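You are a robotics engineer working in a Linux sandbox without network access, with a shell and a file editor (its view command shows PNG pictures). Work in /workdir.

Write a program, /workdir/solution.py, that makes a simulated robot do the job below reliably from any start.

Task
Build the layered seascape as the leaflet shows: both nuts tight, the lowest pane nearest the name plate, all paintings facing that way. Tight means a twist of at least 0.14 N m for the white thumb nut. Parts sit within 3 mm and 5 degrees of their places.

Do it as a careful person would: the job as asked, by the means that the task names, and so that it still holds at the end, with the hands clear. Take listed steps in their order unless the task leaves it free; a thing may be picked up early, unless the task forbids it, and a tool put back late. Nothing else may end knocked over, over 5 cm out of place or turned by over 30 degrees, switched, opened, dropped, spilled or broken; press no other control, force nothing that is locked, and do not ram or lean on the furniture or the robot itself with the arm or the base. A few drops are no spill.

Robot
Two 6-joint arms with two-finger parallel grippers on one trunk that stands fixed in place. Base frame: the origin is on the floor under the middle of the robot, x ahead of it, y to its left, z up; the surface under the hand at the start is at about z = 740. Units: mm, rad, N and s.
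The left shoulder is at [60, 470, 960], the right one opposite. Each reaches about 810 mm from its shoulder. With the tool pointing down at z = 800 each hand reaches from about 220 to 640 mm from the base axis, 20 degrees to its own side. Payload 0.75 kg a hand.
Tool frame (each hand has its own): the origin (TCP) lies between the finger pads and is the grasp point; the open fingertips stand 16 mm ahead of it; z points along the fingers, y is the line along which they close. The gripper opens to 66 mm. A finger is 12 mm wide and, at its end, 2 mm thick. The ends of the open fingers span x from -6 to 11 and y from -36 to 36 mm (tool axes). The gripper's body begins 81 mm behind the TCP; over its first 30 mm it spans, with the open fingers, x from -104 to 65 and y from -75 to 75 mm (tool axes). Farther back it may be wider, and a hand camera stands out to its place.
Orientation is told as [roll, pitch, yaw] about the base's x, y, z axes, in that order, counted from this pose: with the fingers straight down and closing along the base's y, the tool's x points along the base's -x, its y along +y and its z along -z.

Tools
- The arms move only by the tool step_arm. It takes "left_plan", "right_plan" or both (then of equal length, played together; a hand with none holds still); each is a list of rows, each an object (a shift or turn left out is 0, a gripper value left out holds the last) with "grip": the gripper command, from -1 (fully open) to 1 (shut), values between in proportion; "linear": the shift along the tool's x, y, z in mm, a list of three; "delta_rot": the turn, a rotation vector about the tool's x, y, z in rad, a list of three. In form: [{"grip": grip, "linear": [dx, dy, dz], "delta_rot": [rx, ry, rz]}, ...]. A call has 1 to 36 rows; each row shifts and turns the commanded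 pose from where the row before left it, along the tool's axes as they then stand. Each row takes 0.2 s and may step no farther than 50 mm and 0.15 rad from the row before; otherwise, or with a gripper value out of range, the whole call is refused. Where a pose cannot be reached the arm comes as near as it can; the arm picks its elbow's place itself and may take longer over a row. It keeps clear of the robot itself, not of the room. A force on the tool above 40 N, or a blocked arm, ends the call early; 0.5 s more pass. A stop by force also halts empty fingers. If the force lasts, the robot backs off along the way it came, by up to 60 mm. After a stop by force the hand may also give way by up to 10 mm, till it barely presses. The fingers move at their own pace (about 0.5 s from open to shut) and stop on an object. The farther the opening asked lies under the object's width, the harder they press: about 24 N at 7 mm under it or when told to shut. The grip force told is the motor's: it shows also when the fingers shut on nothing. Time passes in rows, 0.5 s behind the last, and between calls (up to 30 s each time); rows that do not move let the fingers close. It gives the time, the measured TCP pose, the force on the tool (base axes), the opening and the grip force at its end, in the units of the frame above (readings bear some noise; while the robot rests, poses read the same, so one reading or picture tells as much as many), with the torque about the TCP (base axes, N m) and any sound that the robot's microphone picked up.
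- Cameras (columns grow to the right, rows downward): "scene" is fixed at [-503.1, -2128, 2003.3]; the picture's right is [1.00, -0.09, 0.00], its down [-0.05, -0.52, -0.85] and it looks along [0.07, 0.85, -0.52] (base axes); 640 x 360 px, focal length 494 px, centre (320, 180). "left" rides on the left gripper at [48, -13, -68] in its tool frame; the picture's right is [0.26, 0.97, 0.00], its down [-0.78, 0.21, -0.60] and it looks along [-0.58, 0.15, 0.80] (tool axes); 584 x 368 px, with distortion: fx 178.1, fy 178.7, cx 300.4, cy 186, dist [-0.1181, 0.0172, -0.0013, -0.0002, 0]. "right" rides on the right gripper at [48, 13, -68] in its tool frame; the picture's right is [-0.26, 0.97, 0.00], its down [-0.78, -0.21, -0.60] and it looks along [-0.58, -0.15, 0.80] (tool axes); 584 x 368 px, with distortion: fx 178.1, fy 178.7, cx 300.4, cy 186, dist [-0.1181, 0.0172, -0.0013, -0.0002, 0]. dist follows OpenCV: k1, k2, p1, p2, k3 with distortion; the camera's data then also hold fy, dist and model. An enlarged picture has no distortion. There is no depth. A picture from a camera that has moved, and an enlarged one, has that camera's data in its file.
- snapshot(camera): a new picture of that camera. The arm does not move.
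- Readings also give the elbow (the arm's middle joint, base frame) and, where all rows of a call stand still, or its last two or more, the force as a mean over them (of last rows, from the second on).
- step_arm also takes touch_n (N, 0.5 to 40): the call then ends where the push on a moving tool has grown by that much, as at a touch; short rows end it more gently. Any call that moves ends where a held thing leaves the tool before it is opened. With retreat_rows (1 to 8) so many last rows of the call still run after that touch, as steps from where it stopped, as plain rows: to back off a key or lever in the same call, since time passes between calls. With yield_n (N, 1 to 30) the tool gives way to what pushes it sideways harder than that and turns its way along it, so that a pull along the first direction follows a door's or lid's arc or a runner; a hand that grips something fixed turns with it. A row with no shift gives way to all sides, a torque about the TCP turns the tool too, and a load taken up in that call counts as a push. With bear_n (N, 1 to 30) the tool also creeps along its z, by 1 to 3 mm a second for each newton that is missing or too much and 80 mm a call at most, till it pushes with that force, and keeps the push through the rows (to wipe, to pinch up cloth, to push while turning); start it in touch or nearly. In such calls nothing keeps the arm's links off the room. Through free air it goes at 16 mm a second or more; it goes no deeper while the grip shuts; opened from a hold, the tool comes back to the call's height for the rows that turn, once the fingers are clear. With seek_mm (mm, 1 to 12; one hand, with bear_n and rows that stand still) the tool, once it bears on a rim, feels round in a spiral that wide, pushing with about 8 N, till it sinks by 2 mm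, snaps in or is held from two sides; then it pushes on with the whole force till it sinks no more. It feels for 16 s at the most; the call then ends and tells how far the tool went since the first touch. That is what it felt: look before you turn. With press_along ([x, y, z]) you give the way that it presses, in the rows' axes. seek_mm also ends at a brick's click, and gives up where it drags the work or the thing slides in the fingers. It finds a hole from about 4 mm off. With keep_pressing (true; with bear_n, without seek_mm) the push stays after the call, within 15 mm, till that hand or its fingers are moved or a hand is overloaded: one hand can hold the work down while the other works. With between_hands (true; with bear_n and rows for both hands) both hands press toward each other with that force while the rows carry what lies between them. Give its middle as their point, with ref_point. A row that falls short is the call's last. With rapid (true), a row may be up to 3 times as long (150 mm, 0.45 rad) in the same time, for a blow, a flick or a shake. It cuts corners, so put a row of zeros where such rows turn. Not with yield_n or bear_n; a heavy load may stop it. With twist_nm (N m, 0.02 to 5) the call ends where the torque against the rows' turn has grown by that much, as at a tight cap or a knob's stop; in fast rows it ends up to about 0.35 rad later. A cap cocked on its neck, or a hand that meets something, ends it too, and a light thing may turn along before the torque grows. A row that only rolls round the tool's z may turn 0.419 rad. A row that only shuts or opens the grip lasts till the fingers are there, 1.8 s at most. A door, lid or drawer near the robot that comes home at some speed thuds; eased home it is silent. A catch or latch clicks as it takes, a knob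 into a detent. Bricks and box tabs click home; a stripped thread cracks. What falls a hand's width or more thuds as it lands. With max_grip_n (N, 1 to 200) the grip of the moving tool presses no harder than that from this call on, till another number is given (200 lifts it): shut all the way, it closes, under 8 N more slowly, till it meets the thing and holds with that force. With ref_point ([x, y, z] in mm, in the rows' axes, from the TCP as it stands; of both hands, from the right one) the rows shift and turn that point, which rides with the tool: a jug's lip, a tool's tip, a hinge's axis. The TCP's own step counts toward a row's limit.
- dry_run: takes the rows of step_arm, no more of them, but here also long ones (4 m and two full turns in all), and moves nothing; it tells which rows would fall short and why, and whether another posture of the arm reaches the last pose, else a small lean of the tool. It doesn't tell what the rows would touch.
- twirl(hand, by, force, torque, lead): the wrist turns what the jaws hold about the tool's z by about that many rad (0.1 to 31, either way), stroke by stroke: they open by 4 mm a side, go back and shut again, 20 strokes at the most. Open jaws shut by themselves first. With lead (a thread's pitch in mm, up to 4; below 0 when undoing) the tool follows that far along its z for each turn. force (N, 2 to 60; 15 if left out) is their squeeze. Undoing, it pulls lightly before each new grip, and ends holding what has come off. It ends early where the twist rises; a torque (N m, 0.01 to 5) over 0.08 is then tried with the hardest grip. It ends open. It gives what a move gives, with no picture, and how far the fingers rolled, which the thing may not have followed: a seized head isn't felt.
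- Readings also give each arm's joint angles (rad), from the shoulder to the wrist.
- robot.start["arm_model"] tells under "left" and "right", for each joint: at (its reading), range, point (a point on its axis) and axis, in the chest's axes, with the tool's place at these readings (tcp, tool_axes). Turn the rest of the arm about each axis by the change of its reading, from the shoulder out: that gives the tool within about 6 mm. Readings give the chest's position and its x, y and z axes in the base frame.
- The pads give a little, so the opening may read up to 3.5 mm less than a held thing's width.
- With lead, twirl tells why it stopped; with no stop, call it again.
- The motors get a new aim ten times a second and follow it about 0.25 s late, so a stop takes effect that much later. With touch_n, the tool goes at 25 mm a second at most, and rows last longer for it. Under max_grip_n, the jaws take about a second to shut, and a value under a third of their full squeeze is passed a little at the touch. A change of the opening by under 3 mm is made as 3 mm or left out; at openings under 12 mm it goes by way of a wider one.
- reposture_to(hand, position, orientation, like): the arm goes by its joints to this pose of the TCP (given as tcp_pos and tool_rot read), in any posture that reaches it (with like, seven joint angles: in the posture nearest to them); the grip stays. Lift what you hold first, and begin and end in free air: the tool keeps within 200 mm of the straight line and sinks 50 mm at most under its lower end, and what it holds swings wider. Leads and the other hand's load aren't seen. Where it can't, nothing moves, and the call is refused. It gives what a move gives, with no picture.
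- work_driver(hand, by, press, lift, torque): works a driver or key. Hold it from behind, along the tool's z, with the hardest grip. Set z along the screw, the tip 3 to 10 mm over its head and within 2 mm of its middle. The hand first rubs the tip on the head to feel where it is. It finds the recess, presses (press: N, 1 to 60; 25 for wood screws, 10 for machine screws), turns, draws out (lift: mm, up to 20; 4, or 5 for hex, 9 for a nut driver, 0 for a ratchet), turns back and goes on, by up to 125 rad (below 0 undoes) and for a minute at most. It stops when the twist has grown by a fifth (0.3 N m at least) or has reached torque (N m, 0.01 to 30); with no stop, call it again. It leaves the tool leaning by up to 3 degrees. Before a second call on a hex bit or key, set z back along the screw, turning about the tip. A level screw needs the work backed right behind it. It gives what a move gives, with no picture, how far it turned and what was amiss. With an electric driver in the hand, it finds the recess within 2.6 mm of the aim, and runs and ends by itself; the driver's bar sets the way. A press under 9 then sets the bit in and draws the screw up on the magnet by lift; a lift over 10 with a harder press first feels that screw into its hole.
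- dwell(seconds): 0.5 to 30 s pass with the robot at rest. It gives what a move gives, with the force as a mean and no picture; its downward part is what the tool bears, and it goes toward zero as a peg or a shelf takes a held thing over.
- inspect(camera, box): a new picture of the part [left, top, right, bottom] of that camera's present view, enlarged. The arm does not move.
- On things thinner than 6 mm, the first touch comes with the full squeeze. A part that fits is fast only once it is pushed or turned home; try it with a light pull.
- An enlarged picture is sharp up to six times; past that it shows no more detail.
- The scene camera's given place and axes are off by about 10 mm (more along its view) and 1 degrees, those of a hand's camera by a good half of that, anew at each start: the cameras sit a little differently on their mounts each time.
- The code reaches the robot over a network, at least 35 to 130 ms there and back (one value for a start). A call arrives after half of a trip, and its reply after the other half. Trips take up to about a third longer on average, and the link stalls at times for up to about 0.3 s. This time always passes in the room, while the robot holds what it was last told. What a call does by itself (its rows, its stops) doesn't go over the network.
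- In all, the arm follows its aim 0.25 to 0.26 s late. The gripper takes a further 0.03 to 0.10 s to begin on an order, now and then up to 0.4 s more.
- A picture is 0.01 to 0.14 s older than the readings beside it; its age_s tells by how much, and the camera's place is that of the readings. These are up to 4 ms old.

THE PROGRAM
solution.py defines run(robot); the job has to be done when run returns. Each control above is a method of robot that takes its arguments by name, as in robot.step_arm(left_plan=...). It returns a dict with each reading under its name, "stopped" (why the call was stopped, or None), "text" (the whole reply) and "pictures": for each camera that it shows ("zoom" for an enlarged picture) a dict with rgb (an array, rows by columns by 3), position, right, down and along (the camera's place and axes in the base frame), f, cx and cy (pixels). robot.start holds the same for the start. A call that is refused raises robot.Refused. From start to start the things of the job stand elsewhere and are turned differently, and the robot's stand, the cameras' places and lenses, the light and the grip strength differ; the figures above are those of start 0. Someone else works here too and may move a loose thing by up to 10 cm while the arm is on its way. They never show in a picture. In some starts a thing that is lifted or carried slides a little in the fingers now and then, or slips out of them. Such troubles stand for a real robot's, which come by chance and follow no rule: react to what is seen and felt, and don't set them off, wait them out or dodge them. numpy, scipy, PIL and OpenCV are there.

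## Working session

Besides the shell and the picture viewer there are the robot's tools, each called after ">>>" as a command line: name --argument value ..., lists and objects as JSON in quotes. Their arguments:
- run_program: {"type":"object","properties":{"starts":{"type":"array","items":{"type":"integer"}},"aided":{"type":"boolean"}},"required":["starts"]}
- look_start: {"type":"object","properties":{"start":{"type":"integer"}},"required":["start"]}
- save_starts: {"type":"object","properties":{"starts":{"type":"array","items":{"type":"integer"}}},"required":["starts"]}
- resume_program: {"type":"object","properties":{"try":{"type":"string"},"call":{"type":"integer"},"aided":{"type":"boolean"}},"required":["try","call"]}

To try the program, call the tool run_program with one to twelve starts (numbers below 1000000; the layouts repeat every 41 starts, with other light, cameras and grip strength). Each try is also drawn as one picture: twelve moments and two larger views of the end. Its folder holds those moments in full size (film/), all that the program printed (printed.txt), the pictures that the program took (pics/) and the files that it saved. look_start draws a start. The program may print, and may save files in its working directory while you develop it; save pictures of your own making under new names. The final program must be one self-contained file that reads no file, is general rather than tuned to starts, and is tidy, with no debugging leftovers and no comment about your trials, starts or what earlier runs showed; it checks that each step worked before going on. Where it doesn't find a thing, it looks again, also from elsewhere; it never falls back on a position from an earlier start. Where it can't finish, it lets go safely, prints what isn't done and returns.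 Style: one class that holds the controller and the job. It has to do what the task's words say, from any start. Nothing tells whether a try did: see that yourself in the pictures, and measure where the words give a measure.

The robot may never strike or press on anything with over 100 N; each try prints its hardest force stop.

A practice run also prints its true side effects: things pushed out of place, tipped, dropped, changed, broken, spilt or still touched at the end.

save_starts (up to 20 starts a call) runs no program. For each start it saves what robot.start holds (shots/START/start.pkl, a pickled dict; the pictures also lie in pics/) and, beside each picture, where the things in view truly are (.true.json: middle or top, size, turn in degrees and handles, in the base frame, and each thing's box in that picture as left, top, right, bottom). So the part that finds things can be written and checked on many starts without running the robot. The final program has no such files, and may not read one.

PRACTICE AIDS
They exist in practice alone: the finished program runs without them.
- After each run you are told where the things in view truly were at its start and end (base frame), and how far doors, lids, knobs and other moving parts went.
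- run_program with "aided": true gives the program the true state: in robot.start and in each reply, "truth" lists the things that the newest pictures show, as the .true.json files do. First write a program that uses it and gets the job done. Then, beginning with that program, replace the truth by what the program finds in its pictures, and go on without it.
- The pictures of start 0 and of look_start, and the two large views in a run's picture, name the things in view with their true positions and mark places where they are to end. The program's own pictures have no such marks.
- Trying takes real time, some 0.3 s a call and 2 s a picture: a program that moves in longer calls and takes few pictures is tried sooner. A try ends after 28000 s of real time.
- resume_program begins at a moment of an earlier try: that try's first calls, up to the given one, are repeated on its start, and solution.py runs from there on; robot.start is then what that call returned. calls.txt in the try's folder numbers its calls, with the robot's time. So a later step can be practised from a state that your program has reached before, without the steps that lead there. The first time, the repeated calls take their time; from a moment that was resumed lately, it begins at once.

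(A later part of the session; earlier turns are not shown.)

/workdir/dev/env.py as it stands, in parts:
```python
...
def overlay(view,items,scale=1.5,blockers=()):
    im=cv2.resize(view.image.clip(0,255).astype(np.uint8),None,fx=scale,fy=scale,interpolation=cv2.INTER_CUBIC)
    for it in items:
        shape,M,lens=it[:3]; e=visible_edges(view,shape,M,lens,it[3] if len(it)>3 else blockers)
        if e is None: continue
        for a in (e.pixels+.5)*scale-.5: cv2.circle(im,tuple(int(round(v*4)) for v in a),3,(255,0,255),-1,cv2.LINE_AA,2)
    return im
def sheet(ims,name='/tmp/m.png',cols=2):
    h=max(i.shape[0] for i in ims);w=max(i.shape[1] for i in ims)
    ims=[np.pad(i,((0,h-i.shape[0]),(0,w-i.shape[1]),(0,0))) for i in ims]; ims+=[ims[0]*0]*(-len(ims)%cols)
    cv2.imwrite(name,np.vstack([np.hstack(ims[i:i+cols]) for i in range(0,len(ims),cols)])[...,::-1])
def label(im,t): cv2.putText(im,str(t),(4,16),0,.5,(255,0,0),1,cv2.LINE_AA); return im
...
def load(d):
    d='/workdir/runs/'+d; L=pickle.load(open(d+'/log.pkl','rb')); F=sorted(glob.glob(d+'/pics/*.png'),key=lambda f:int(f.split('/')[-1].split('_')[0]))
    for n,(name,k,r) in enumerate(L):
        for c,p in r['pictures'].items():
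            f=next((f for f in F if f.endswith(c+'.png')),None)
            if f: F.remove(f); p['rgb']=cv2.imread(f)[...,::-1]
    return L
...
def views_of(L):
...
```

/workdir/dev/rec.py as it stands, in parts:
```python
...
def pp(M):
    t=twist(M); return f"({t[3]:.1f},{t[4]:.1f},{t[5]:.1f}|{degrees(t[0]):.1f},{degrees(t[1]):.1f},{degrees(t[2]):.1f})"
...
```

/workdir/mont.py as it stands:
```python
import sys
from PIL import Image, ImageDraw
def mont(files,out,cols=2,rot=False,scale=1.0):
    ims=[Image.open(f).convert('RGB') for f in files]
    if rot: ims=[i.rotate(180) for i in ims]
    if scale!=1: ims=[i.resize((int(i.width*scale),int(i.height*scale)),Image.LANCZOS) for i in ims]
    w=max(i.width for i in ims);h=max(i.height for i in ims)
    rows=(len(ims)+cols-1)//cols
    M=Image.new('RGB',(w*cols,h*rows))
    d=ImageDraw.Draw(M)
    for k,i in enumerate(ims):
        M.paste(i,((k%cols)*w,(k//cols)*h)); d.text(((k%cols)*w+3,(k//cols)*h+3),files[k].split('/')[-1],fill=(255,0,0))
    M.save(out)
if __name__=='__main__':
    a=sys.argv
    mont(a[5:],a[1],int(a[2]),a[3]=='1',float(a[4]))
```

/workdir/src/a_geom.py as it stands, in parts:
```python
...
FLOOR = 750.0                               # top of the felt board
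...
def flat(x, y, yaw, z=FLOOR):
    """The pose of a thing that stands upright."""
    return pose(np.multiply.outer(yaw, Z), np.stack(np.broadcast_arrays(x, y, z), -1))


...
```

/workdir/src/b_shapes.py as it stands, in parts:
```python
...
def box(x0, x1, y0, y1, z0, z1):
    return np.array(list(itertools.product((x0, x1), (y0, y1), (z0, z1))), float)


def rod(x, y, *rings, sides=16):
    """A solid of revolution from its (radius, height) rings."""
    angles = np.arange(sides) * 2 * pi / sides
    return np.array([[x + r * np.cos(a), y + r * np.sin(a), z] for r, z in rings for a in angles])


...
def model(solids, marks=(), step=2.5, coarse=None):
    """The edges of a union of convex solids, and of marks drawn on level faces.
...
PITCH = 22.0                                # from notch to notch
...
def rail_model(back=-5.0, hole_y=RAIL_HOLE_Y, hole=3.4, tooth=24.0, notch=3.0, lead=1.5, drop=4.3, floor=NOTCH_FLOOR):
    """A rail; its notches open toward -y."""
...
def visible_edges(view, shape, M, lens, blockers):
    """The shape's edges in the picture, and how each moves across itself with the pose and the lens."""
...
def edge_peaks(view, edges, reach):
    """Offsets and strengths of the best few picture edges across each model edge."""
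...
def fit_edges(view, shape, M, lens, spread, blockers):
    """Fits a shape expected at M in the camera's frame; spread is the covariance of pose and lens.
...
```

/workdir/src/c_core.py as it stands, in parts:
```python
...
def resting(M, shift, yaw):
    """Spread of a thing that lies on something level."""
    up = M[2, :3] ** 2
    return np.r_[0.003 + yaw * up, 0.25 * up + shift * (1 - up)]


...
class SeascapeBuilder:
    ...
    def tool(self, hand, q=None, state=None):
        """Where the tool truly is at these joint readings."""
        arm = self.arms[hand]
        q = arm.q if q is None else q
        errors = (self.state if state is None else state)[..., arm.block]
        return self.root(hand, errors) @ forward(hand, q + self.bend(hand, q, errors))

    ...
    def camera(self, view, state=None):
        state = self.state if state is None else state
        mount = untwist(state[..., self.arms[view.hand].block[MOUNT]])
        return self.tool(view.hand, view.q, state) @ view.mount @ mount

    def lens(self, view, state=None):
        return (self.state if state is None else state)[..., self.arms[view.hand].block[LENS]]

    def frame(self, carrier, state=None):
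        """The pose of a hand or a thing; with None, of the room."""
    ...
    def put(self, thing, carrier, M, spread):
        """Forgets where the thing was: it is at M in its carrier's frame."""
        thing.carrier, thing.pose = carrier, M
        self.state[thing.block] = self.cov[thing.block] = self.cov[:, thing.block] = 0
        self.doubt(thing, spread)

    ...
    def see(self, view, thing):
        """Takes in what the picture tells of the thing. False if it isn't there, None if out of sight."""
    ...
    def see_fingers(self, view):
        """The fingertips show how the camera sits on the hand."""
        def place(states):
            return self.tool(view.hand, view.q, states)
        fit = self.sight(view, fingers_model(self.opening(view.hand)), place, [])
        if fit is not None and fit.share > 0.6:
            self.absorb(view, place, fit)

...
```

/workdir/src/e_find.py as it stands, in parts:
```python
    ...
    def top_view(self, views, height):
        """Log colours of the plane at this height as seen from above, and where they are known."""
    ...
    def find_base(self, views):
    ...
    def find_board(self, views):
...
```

View /tmp/m.png

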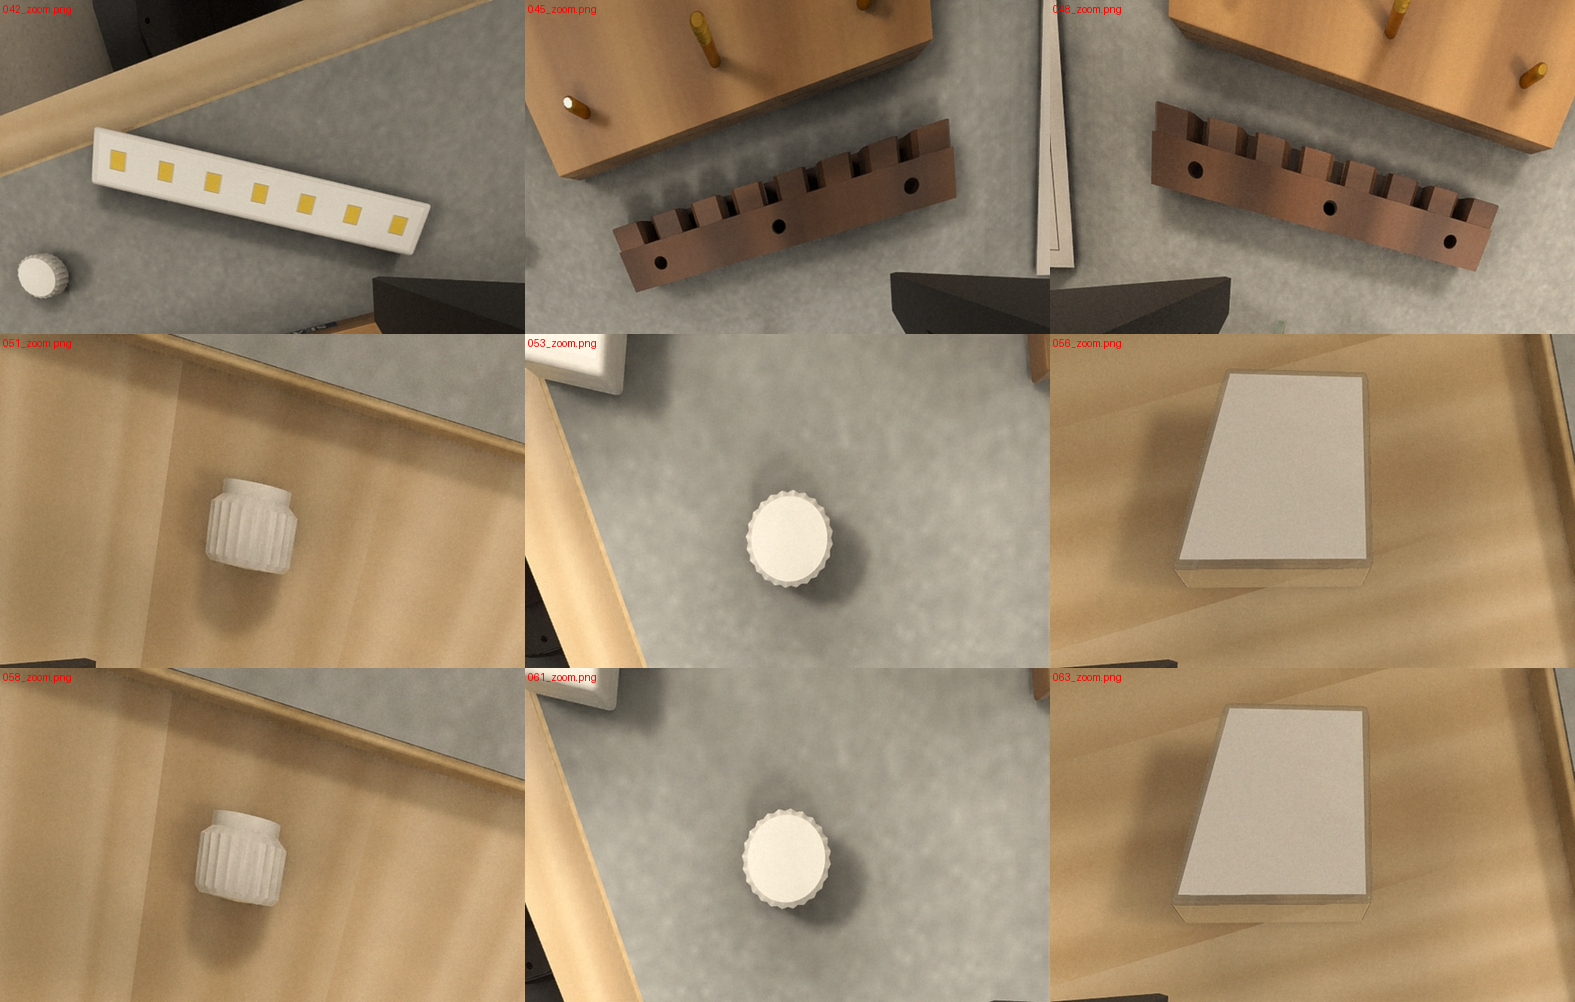

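```bash
cd /workdir && cat > dev/w1.py <<'EOF'
exec(open('/workdir/dev/env.py').read())
L=load('013_start19'); B,V=views_of(L)
S=[v for v in V if 0<v.n<=32]; print([v.n for v in S])
for v in S[::2]: B.see_fingers(v)
print(B.find_base(S),B.find_board(S))
logs,known=B.top_view(S,FLOOR+12)
im=((np.exp(logs)-10)*known[...,None]).clip(0,255).astype(np.uint8)[::-1,::-1]
cv2.imwrite('/tmp/m.png',cv2.resize(im,None,fx=3,fy=3,interpolation=cv2.INTER_CUBIC)[...,::-1])
EOF
python3 dev/w1.py
```

```text
[4, 6, 8, 10, 12, 14, 16, 19, 21, 23, 25, 27, 29, 31]
True True
```

View /tmp/m.png

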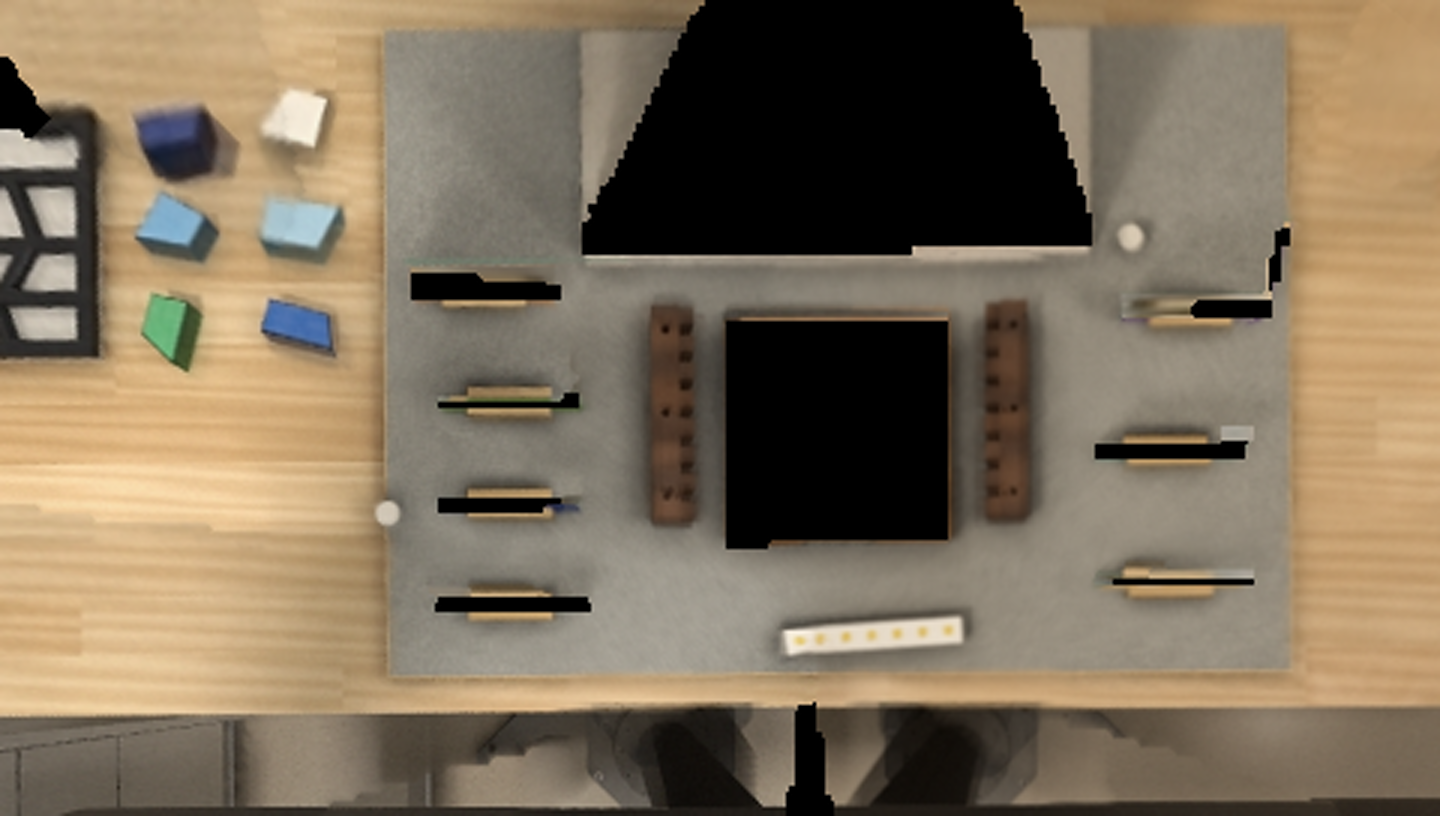

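```bash
cd /workdir && cd runs/013_start19/pics && python3 ../../../mont.py /tmp/m.png 3 0 1.0 101_zoom.png 105_zoom.png 108_zoom.png 112_zoom.png 115_zoom.png 118_zoom.png 122_zoom.png 125_zoom.png 128_zoom.png 132_zoom.png 140_zoom.png 144_zoom.png
```

```text
(no output)
```

View /tmp/m.png

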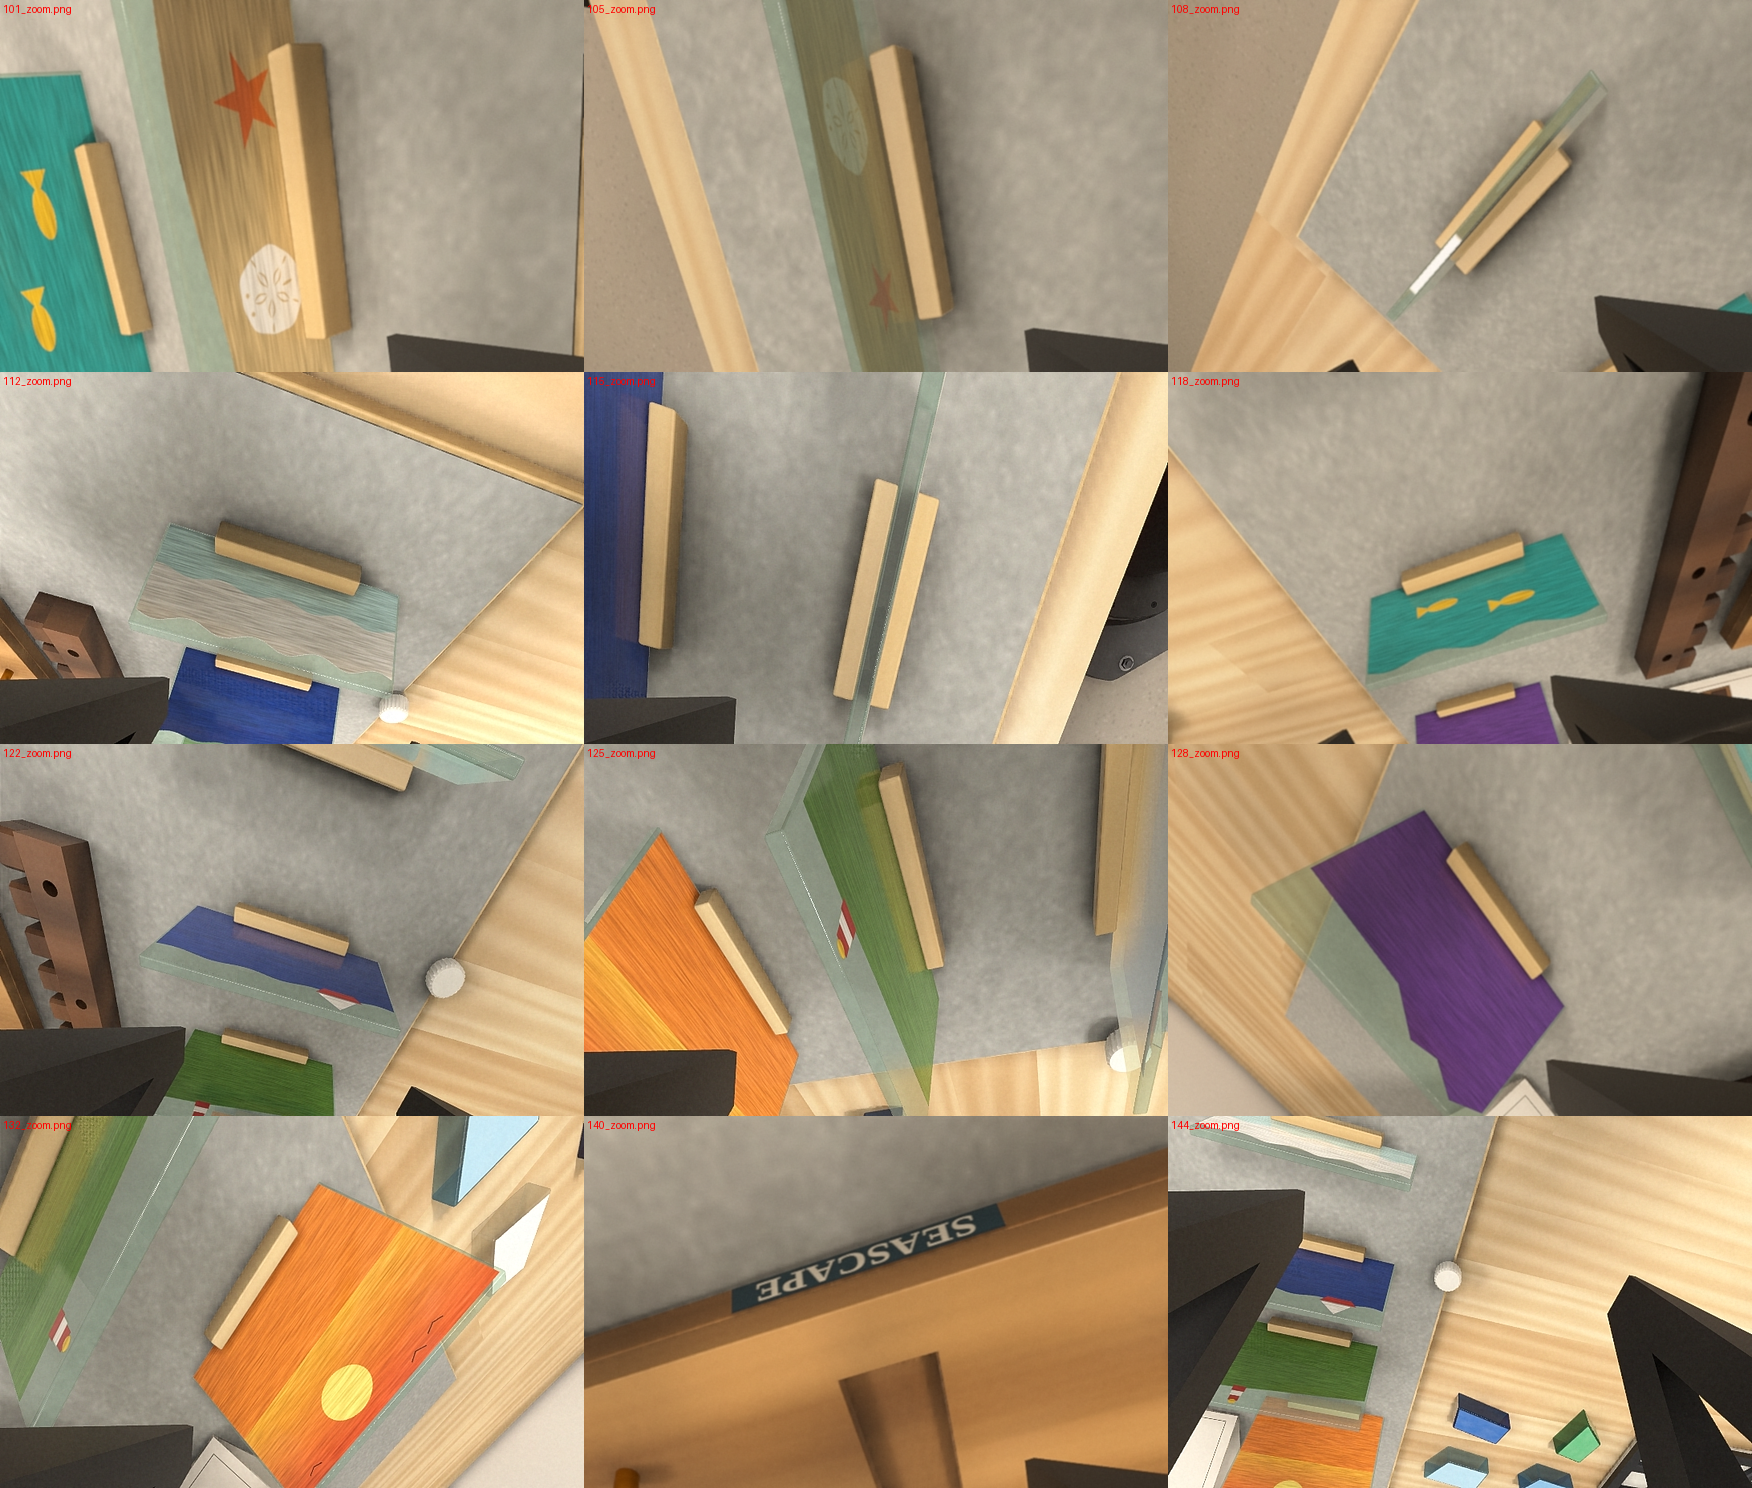

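```bash
cd /workdir && cat > dev/w2.py <<'EOF'
exec(open('/workdir/dev/env.py').read())
# calibrate, then store camera-frame poses of things for each zoom
OUT=[]
for st in (19,38):
    L=load(f'013_start{st}'); B,V=views_of(L); tags,poses=pickle.load(open(f'/workdir/runs/013_start{st}/tags.pkl','rb'))
    S=[v for v in V if 0<v.n<=32]
    for v in S[::2]: B.see_fingers(v)
    print(B.find_base(S),B.find_board(S))
    for t,(n,M) in zip(B.things,poses):
        if n in('bar','rail','nut') and M is not None:
            if n=='bar':
                d=M[:3,0]; M=flat(M[0,3],M[1,3],np.arctan2(d[1],d[0]))
            if n=='nut': M=flat(M[0,3],M[1,3],0)
            B.put(t,None,M,resting(M,2,.02))
    for v in V:
        if v.n<=32: continue
        tag=tags.get(v.n,'x')
        if tag is None: B.see(v,B.base); B.see(v,B.board)
        else:
            OUT.append(Record(st=st,view=v,tag=tag,camera=B.camera(v),lens=B.lens(v),tool=B.tool(v.hand,v.q),
                 things=[(t.name,None if t.pose is None else B.frame(t)) for t in B.things],
                 opening=66))
    print([(o.view.n,o.tag) for o in OUT if o.st==st])
for o in OUT: o.view.image=o.view.image.astype(np.uint8)
pickle.dump(OUT,open('/workdir/dev/zooms.pkl','wb'))
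EOF
python3 dev/w2.py
```

```text
True True
[(34, 'x'), (36, 'x'), (38, 'x'), (40, 'x'), (42, 'x'), (44, 'x'), (47, 4), (50, 4), (53, 4), (56, 4), (59, 3), (63, 3), (68, 3), (71, 6), (74, 6), (77, 6), (80, 8), (83, 8), (86, 8), (89, 9), (92, 9), (95, 10), (98, 11), (101, 12), (104, 13), (107, 14), (111, 0), (114, 0), (117, 0), (118, 'f'), (120, 'f')]
True True
[(34, 'x'), (36, 'x'), (38, 'x'), (40, 'x'), (42, 'x'), (44, 'x'), (46, 'x'), (48, 'x'), (50, 'x'), (53, 4), (56, 4), (59, 4), (62, 4), (65, 3), (68, 3), (71, 3), (74, 8), (77, 8), (80, 8), (83, 9), (86, 9), (89, 10), (92, 11), (95, 12), (98, 13), (101, 14), (105, 0), (108, 0), (111, 0), (112, 'f'), (114, 'f')]
```

```bash
cd /workdir && cat > dev/tune.py <<'EOF'
exec(open('/workdir/dev/env.py').read())
Zs=pickle.load(open('/workdir/dev/zooms.pkl','rb'))
for o in Zs: o.view.image=o.view.image.astype(np.float32)
def getz(st,n): return next(o for o in Zs if o.st==st and o.view.n==n)
def spread(rot,sh,lens=1e-4): return np.diag(np.r_[np.broadcast_to(rot,3),np.broadcast_to(sh,3),[lens]*3]**2)
def item(st,n,k=None,M=None):
    o=getz(st,n); M=o.things[k][1] if M is None else M
    return Record(view=o.view,M=inv(o.camera)@M,lens=o.lens,block=[(o.view.fingers,inv(o.camera)@o.tool)],o=o,M0=inv(o.camera)@M)
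def refit(items,shape,sp,keep=True):
    sh=[];tot=0;sup=0
    for it in items:
        f=fit_edges(it.view,shape,it.M,it.lens,sp,it.block)
        if f is None: sh.append(0); continue
        if keep: it.M=f.pose
        sh.append(f.share); tot+=f.size; sup+=f.share*f.size
    return np.array(sh),sup/tot
def quick(items,shape,sp):
    sup=tot=0
    for it in items:
        e=visible_edges(it.view,shape,it.M,it.lens,it.block)
        if e is None: continue
        off,s=edge_peaks(it.view,e,5); J=e.slope; step=np.zeros(9); P=inv(sp)
        for sc in (2,1.5,1.2,1,1):
            miss=off-(J@step)[:,None]; pull=s/(1+(miss/sc)**2)**2; m=miss[np.arange(len(miss)),pull.argmax(1)]; w=pull.max(1)*e.weight/sc**2
            step+=np.linalg.solve((w[:,None]*J).T@J+P,(w*m)@J-P@step)
        miss=off-(J@step)[:,None]
        sup+=(s/(1+(miss/1.0)**2)).max(1)@e.weight; tot+=e.weight.sum()
    return sup/tot
def tune(items,fn,P,sp,steps=(1,.5,.25,.12),fixed={}):
    for h in steps:
        refit(items,fn(**P,**fixed),sp)
        best=quick(items,fn(**P,**fixed),sp)
        for k in P:
            for d in (1,-1):
                moved=False
                while True:
                    Q={**P,k:round(P[k]+d*h,3)}
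                    try: s=quick(items,fn(**Q,**fixed),sp)
                    except Exception: break
                    if s>best+1e-4: best,P,moved=s,Q,True
                    else: break
                if moved: break
        print(h,round(best,3),P,flush=True)
    return P
def show(items,shape,cols=3,scale=1.0):
    sheet([label(overlay(it.view,[(shape,it.M,it.lens,it.block)],scale),f'{it.o.st}/{it.view.n}') for it in items],cols=cols)
EOF
cat > dev/w3.py <<'EOF'
exec(open('/workdir/dev/tune.py').read())
I=[item(19,n,4) for n in (47,50,53,56,36)]+[item(38,n,4) for n in (53,56,59,62)]
S=rail_model()
print(refit(I,S,spread(.005,1.5)))
show(I,S)
EOF
python3 dev/w3.py
```

```text
(array([0.45, 0.48, 0.4 , 0.52, 0.66, 0.5 , 0.56, 0.47, 0.57]), np.float64(0.5129294711808655))
```

View /tmp/m.png

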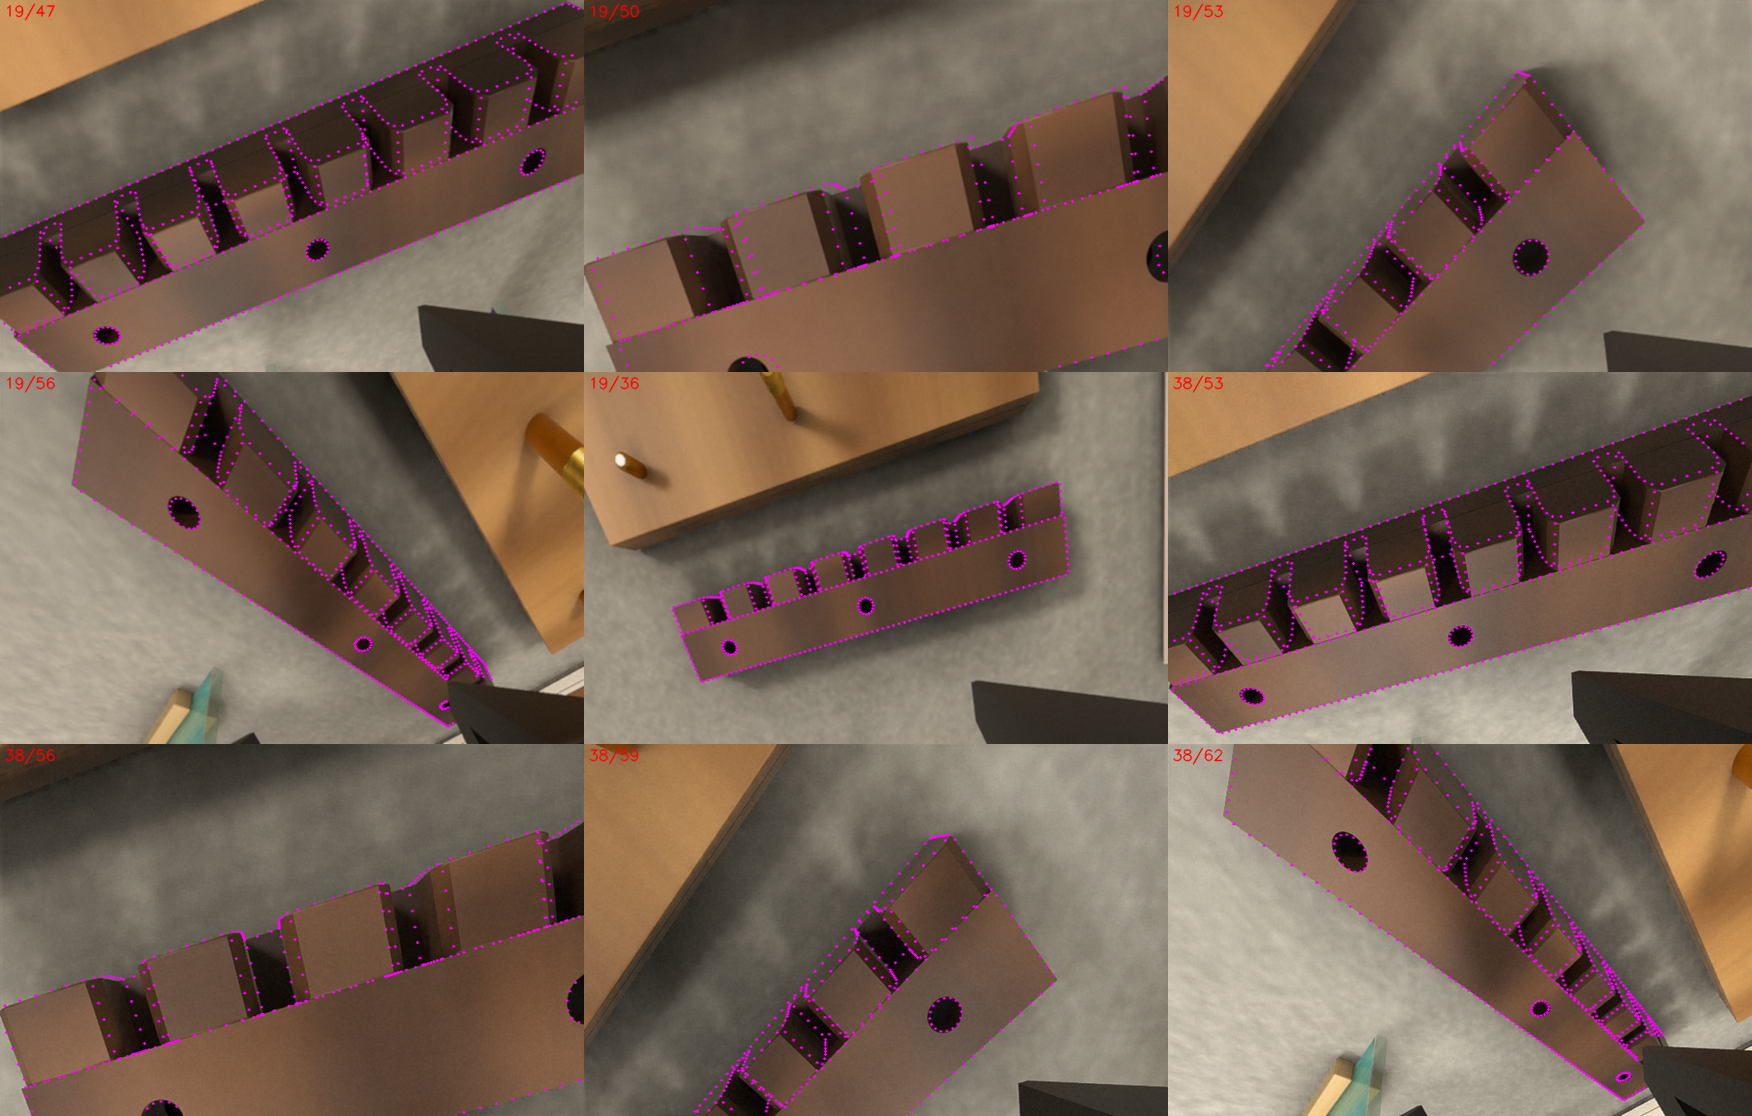

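```bash
cd /workdir && cat > dev/w4.py <<'EOF'
exec(open('/workdir/dev/tune.py').read())
ims=[]
for st,n in ((38,53),(38,59),(38,56),(38,62)):
    im=getz(st,n).view.image; ims.append(cv2.resize((255*(im/150).clip(0,1)**.6).astype(np.uint8),None,fx=1.6,fy=1.6,interpolation=cv2.INTER_CUBIC))
sheet(ims)
EOF
python3 dev/w4.py
```

```text
(no output)
```

View /tmp/m.png

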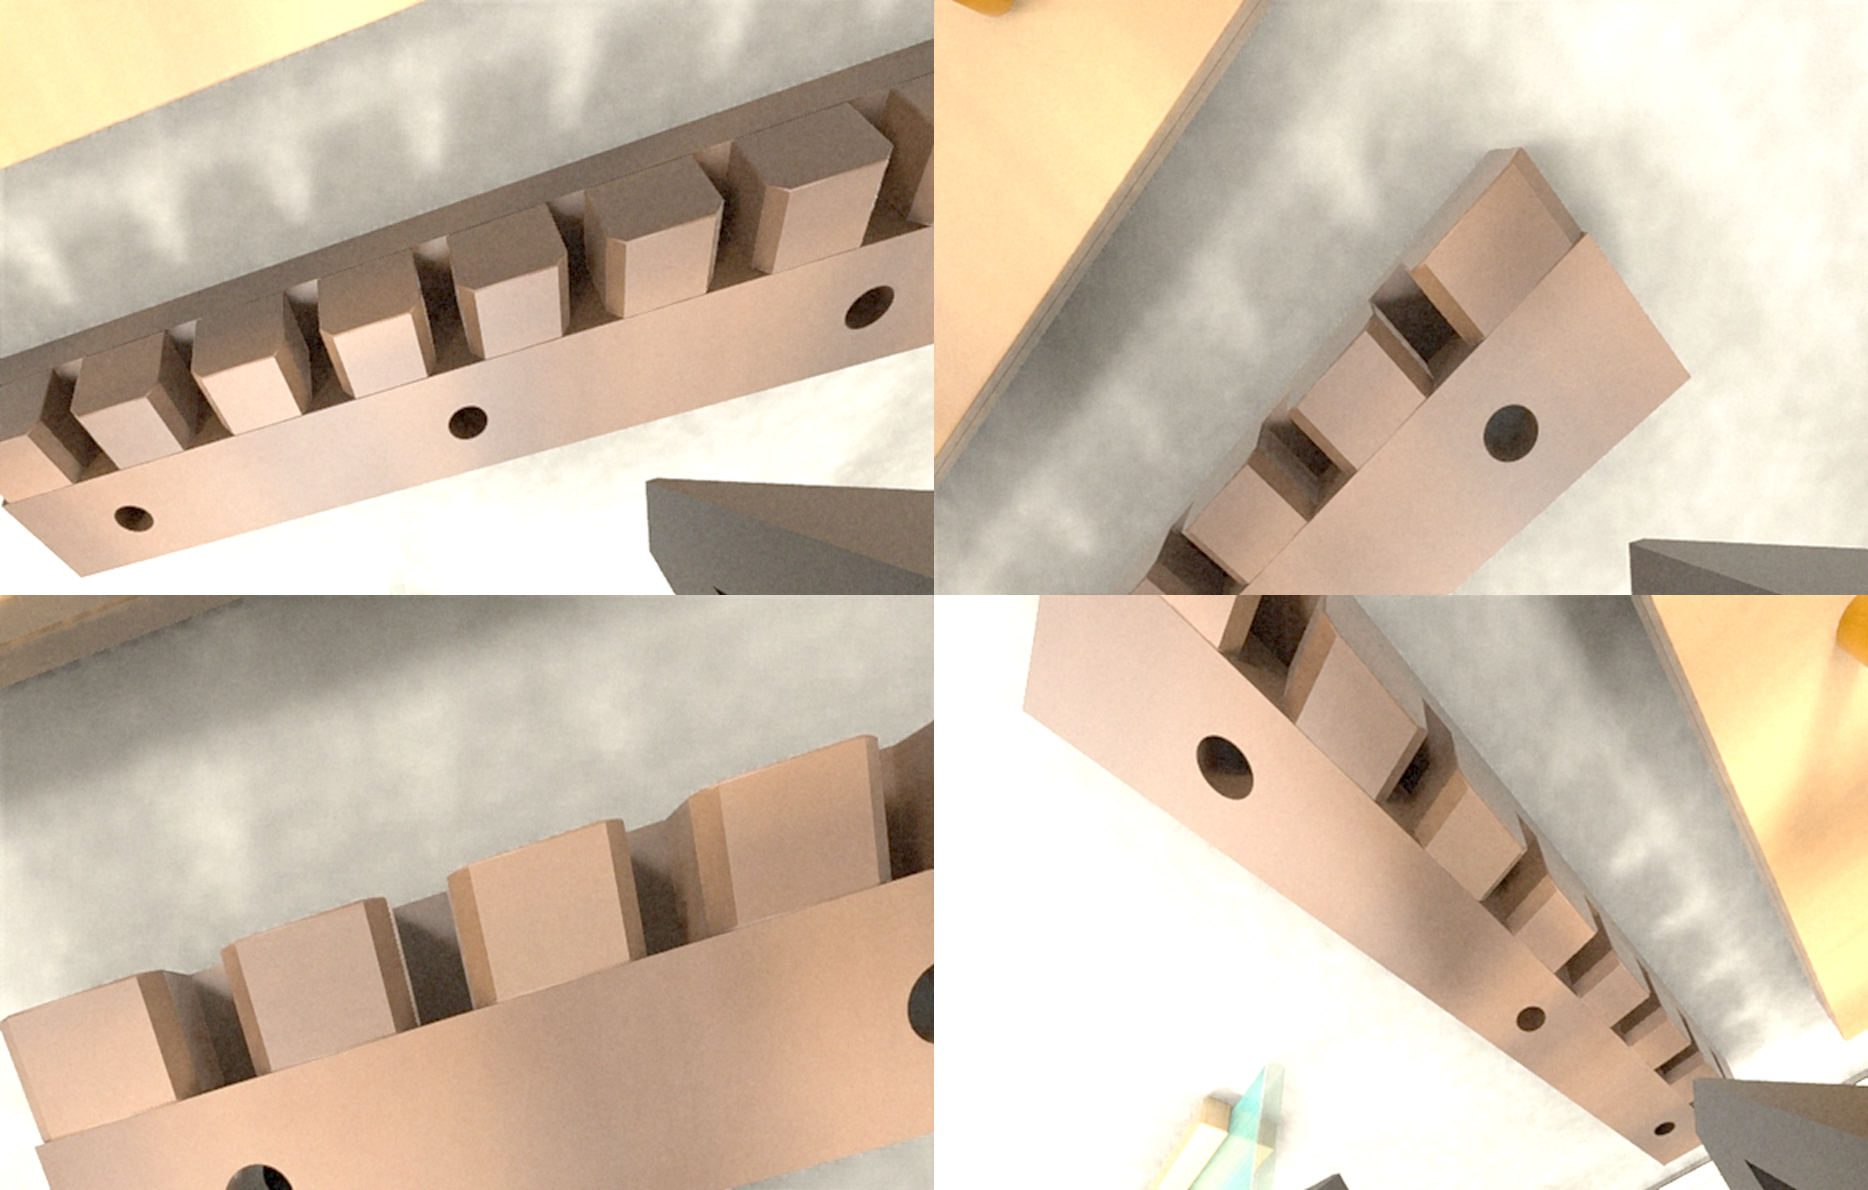

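```bash
cd /workdir && cat > dev/w3.py <<'EOF'
exec(open('/workdir/dev/tune.py').read())
I=[item(19,n,4) for n in (47,50,53,56,36)]+[item(38,n,4) for n in (53,56,59,62)]
def rail(back=-5.0, hole_y=6, hole=3.4, tooth=26.0, notch=3.0, lead=2, drop=4, floor=8, H=26, front=-17, rear=17, half=86):
    solids = [box(-half, half, back, rear, 0, H), box(-half, half, front, back, 0, floor)]
    for k in range(-4, 4):
        a, b = max(k * PITCH + notch,-half), min((k + 1) * PITCH - notch,half)
        outline = [(a, floor), (b, floor), (b, tooth - drop), (b - lead, tooth), (a + lead, tooth), (a, tooth - drop)]
        solids.append(np.array([[x, y, z] for x, z in outline for y in (front, back)]))
    return model(solids, [rod(x, hole_y, (hole, H)) for x in (-66, 0, 66)])
P=tune(I,rail,dict(floor=8,lead=2,drop=4,notch=3,back=-5,hole=3.4,hole_y=6,tooth=26,front=-17,half=86),spread(.005,1.),steps=(1,.5,.2,.1))
S=rail(**P);print(refit(I,S,spread(.005,1.)))
for it in I: print(pp(inv(it.M0)@it.M))
show(I,S)
EOF
time python3 dev/w3.py
```

```text
1 0.645 {'floor': 9, 'lead': 2, 'drop': 5, 'notch': 3, 'back': -5, 'hole': 3.4, 'hole_y': 6, 'tooth': 27, 'front': -17, 'half': 86}
0.5 0.695 {'floor': 9.5, 'lead': 2, 'drop': 4.5, 'notch': 3, 'back': -5, 'hole': 3.4, 'hole_y': 6, 'tooth': 27, 'front': -16.5, 'half': 86}
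0.2 0.756 {'floor': 9.3, 'lead': 1.8, 'drop': 4.5, 'notch': 3, 'back': -5, 'hole': 3.6, 'hole_y': 6, 'tooth': 26.4, 'front': -16.5, 'half': 86}
0.1 0.761 {'floor': 9.0, 'lead': 1.8, 'drop': 4.5, 'notch': 3, 'back': -4.9, 'hole': 3.5, 'hole_y': 6, 'tooth': 26.4, 'front': -16.5, 'half': 86}
(array([0.78, 0.68, 0.62, 0.82, 0.75, 0.83, 0.71, 0.69, 0.84]), np.float64(0.7649718482067815))
(1.3,1.6,-0.6|0.6,0.2,-0.0)
(2.3,2.0,-2.5|0.1,-0.1,0.1)
(2.1,1.6,-2.9|0.4,-0.1,0.1)
(1.8,1.4,-2.4|0.5,-0.1,0.2)
(2.1,0.9,-0.5|0.5,-0.3,-0.1)
(-1.2,-0.7,-0.9|0.6,0.8,0.3)
(-0.0,-0.9,-1.5|-0.2,0.2,0.2)
(0.5,-0.6,-2.2|0.3,0.3,0.2)
(0.7,-0.6,-2.3|0.3,0.1,0.4)
real	0m12.631s
user	0m12.322s
sys	0m0.168s
```

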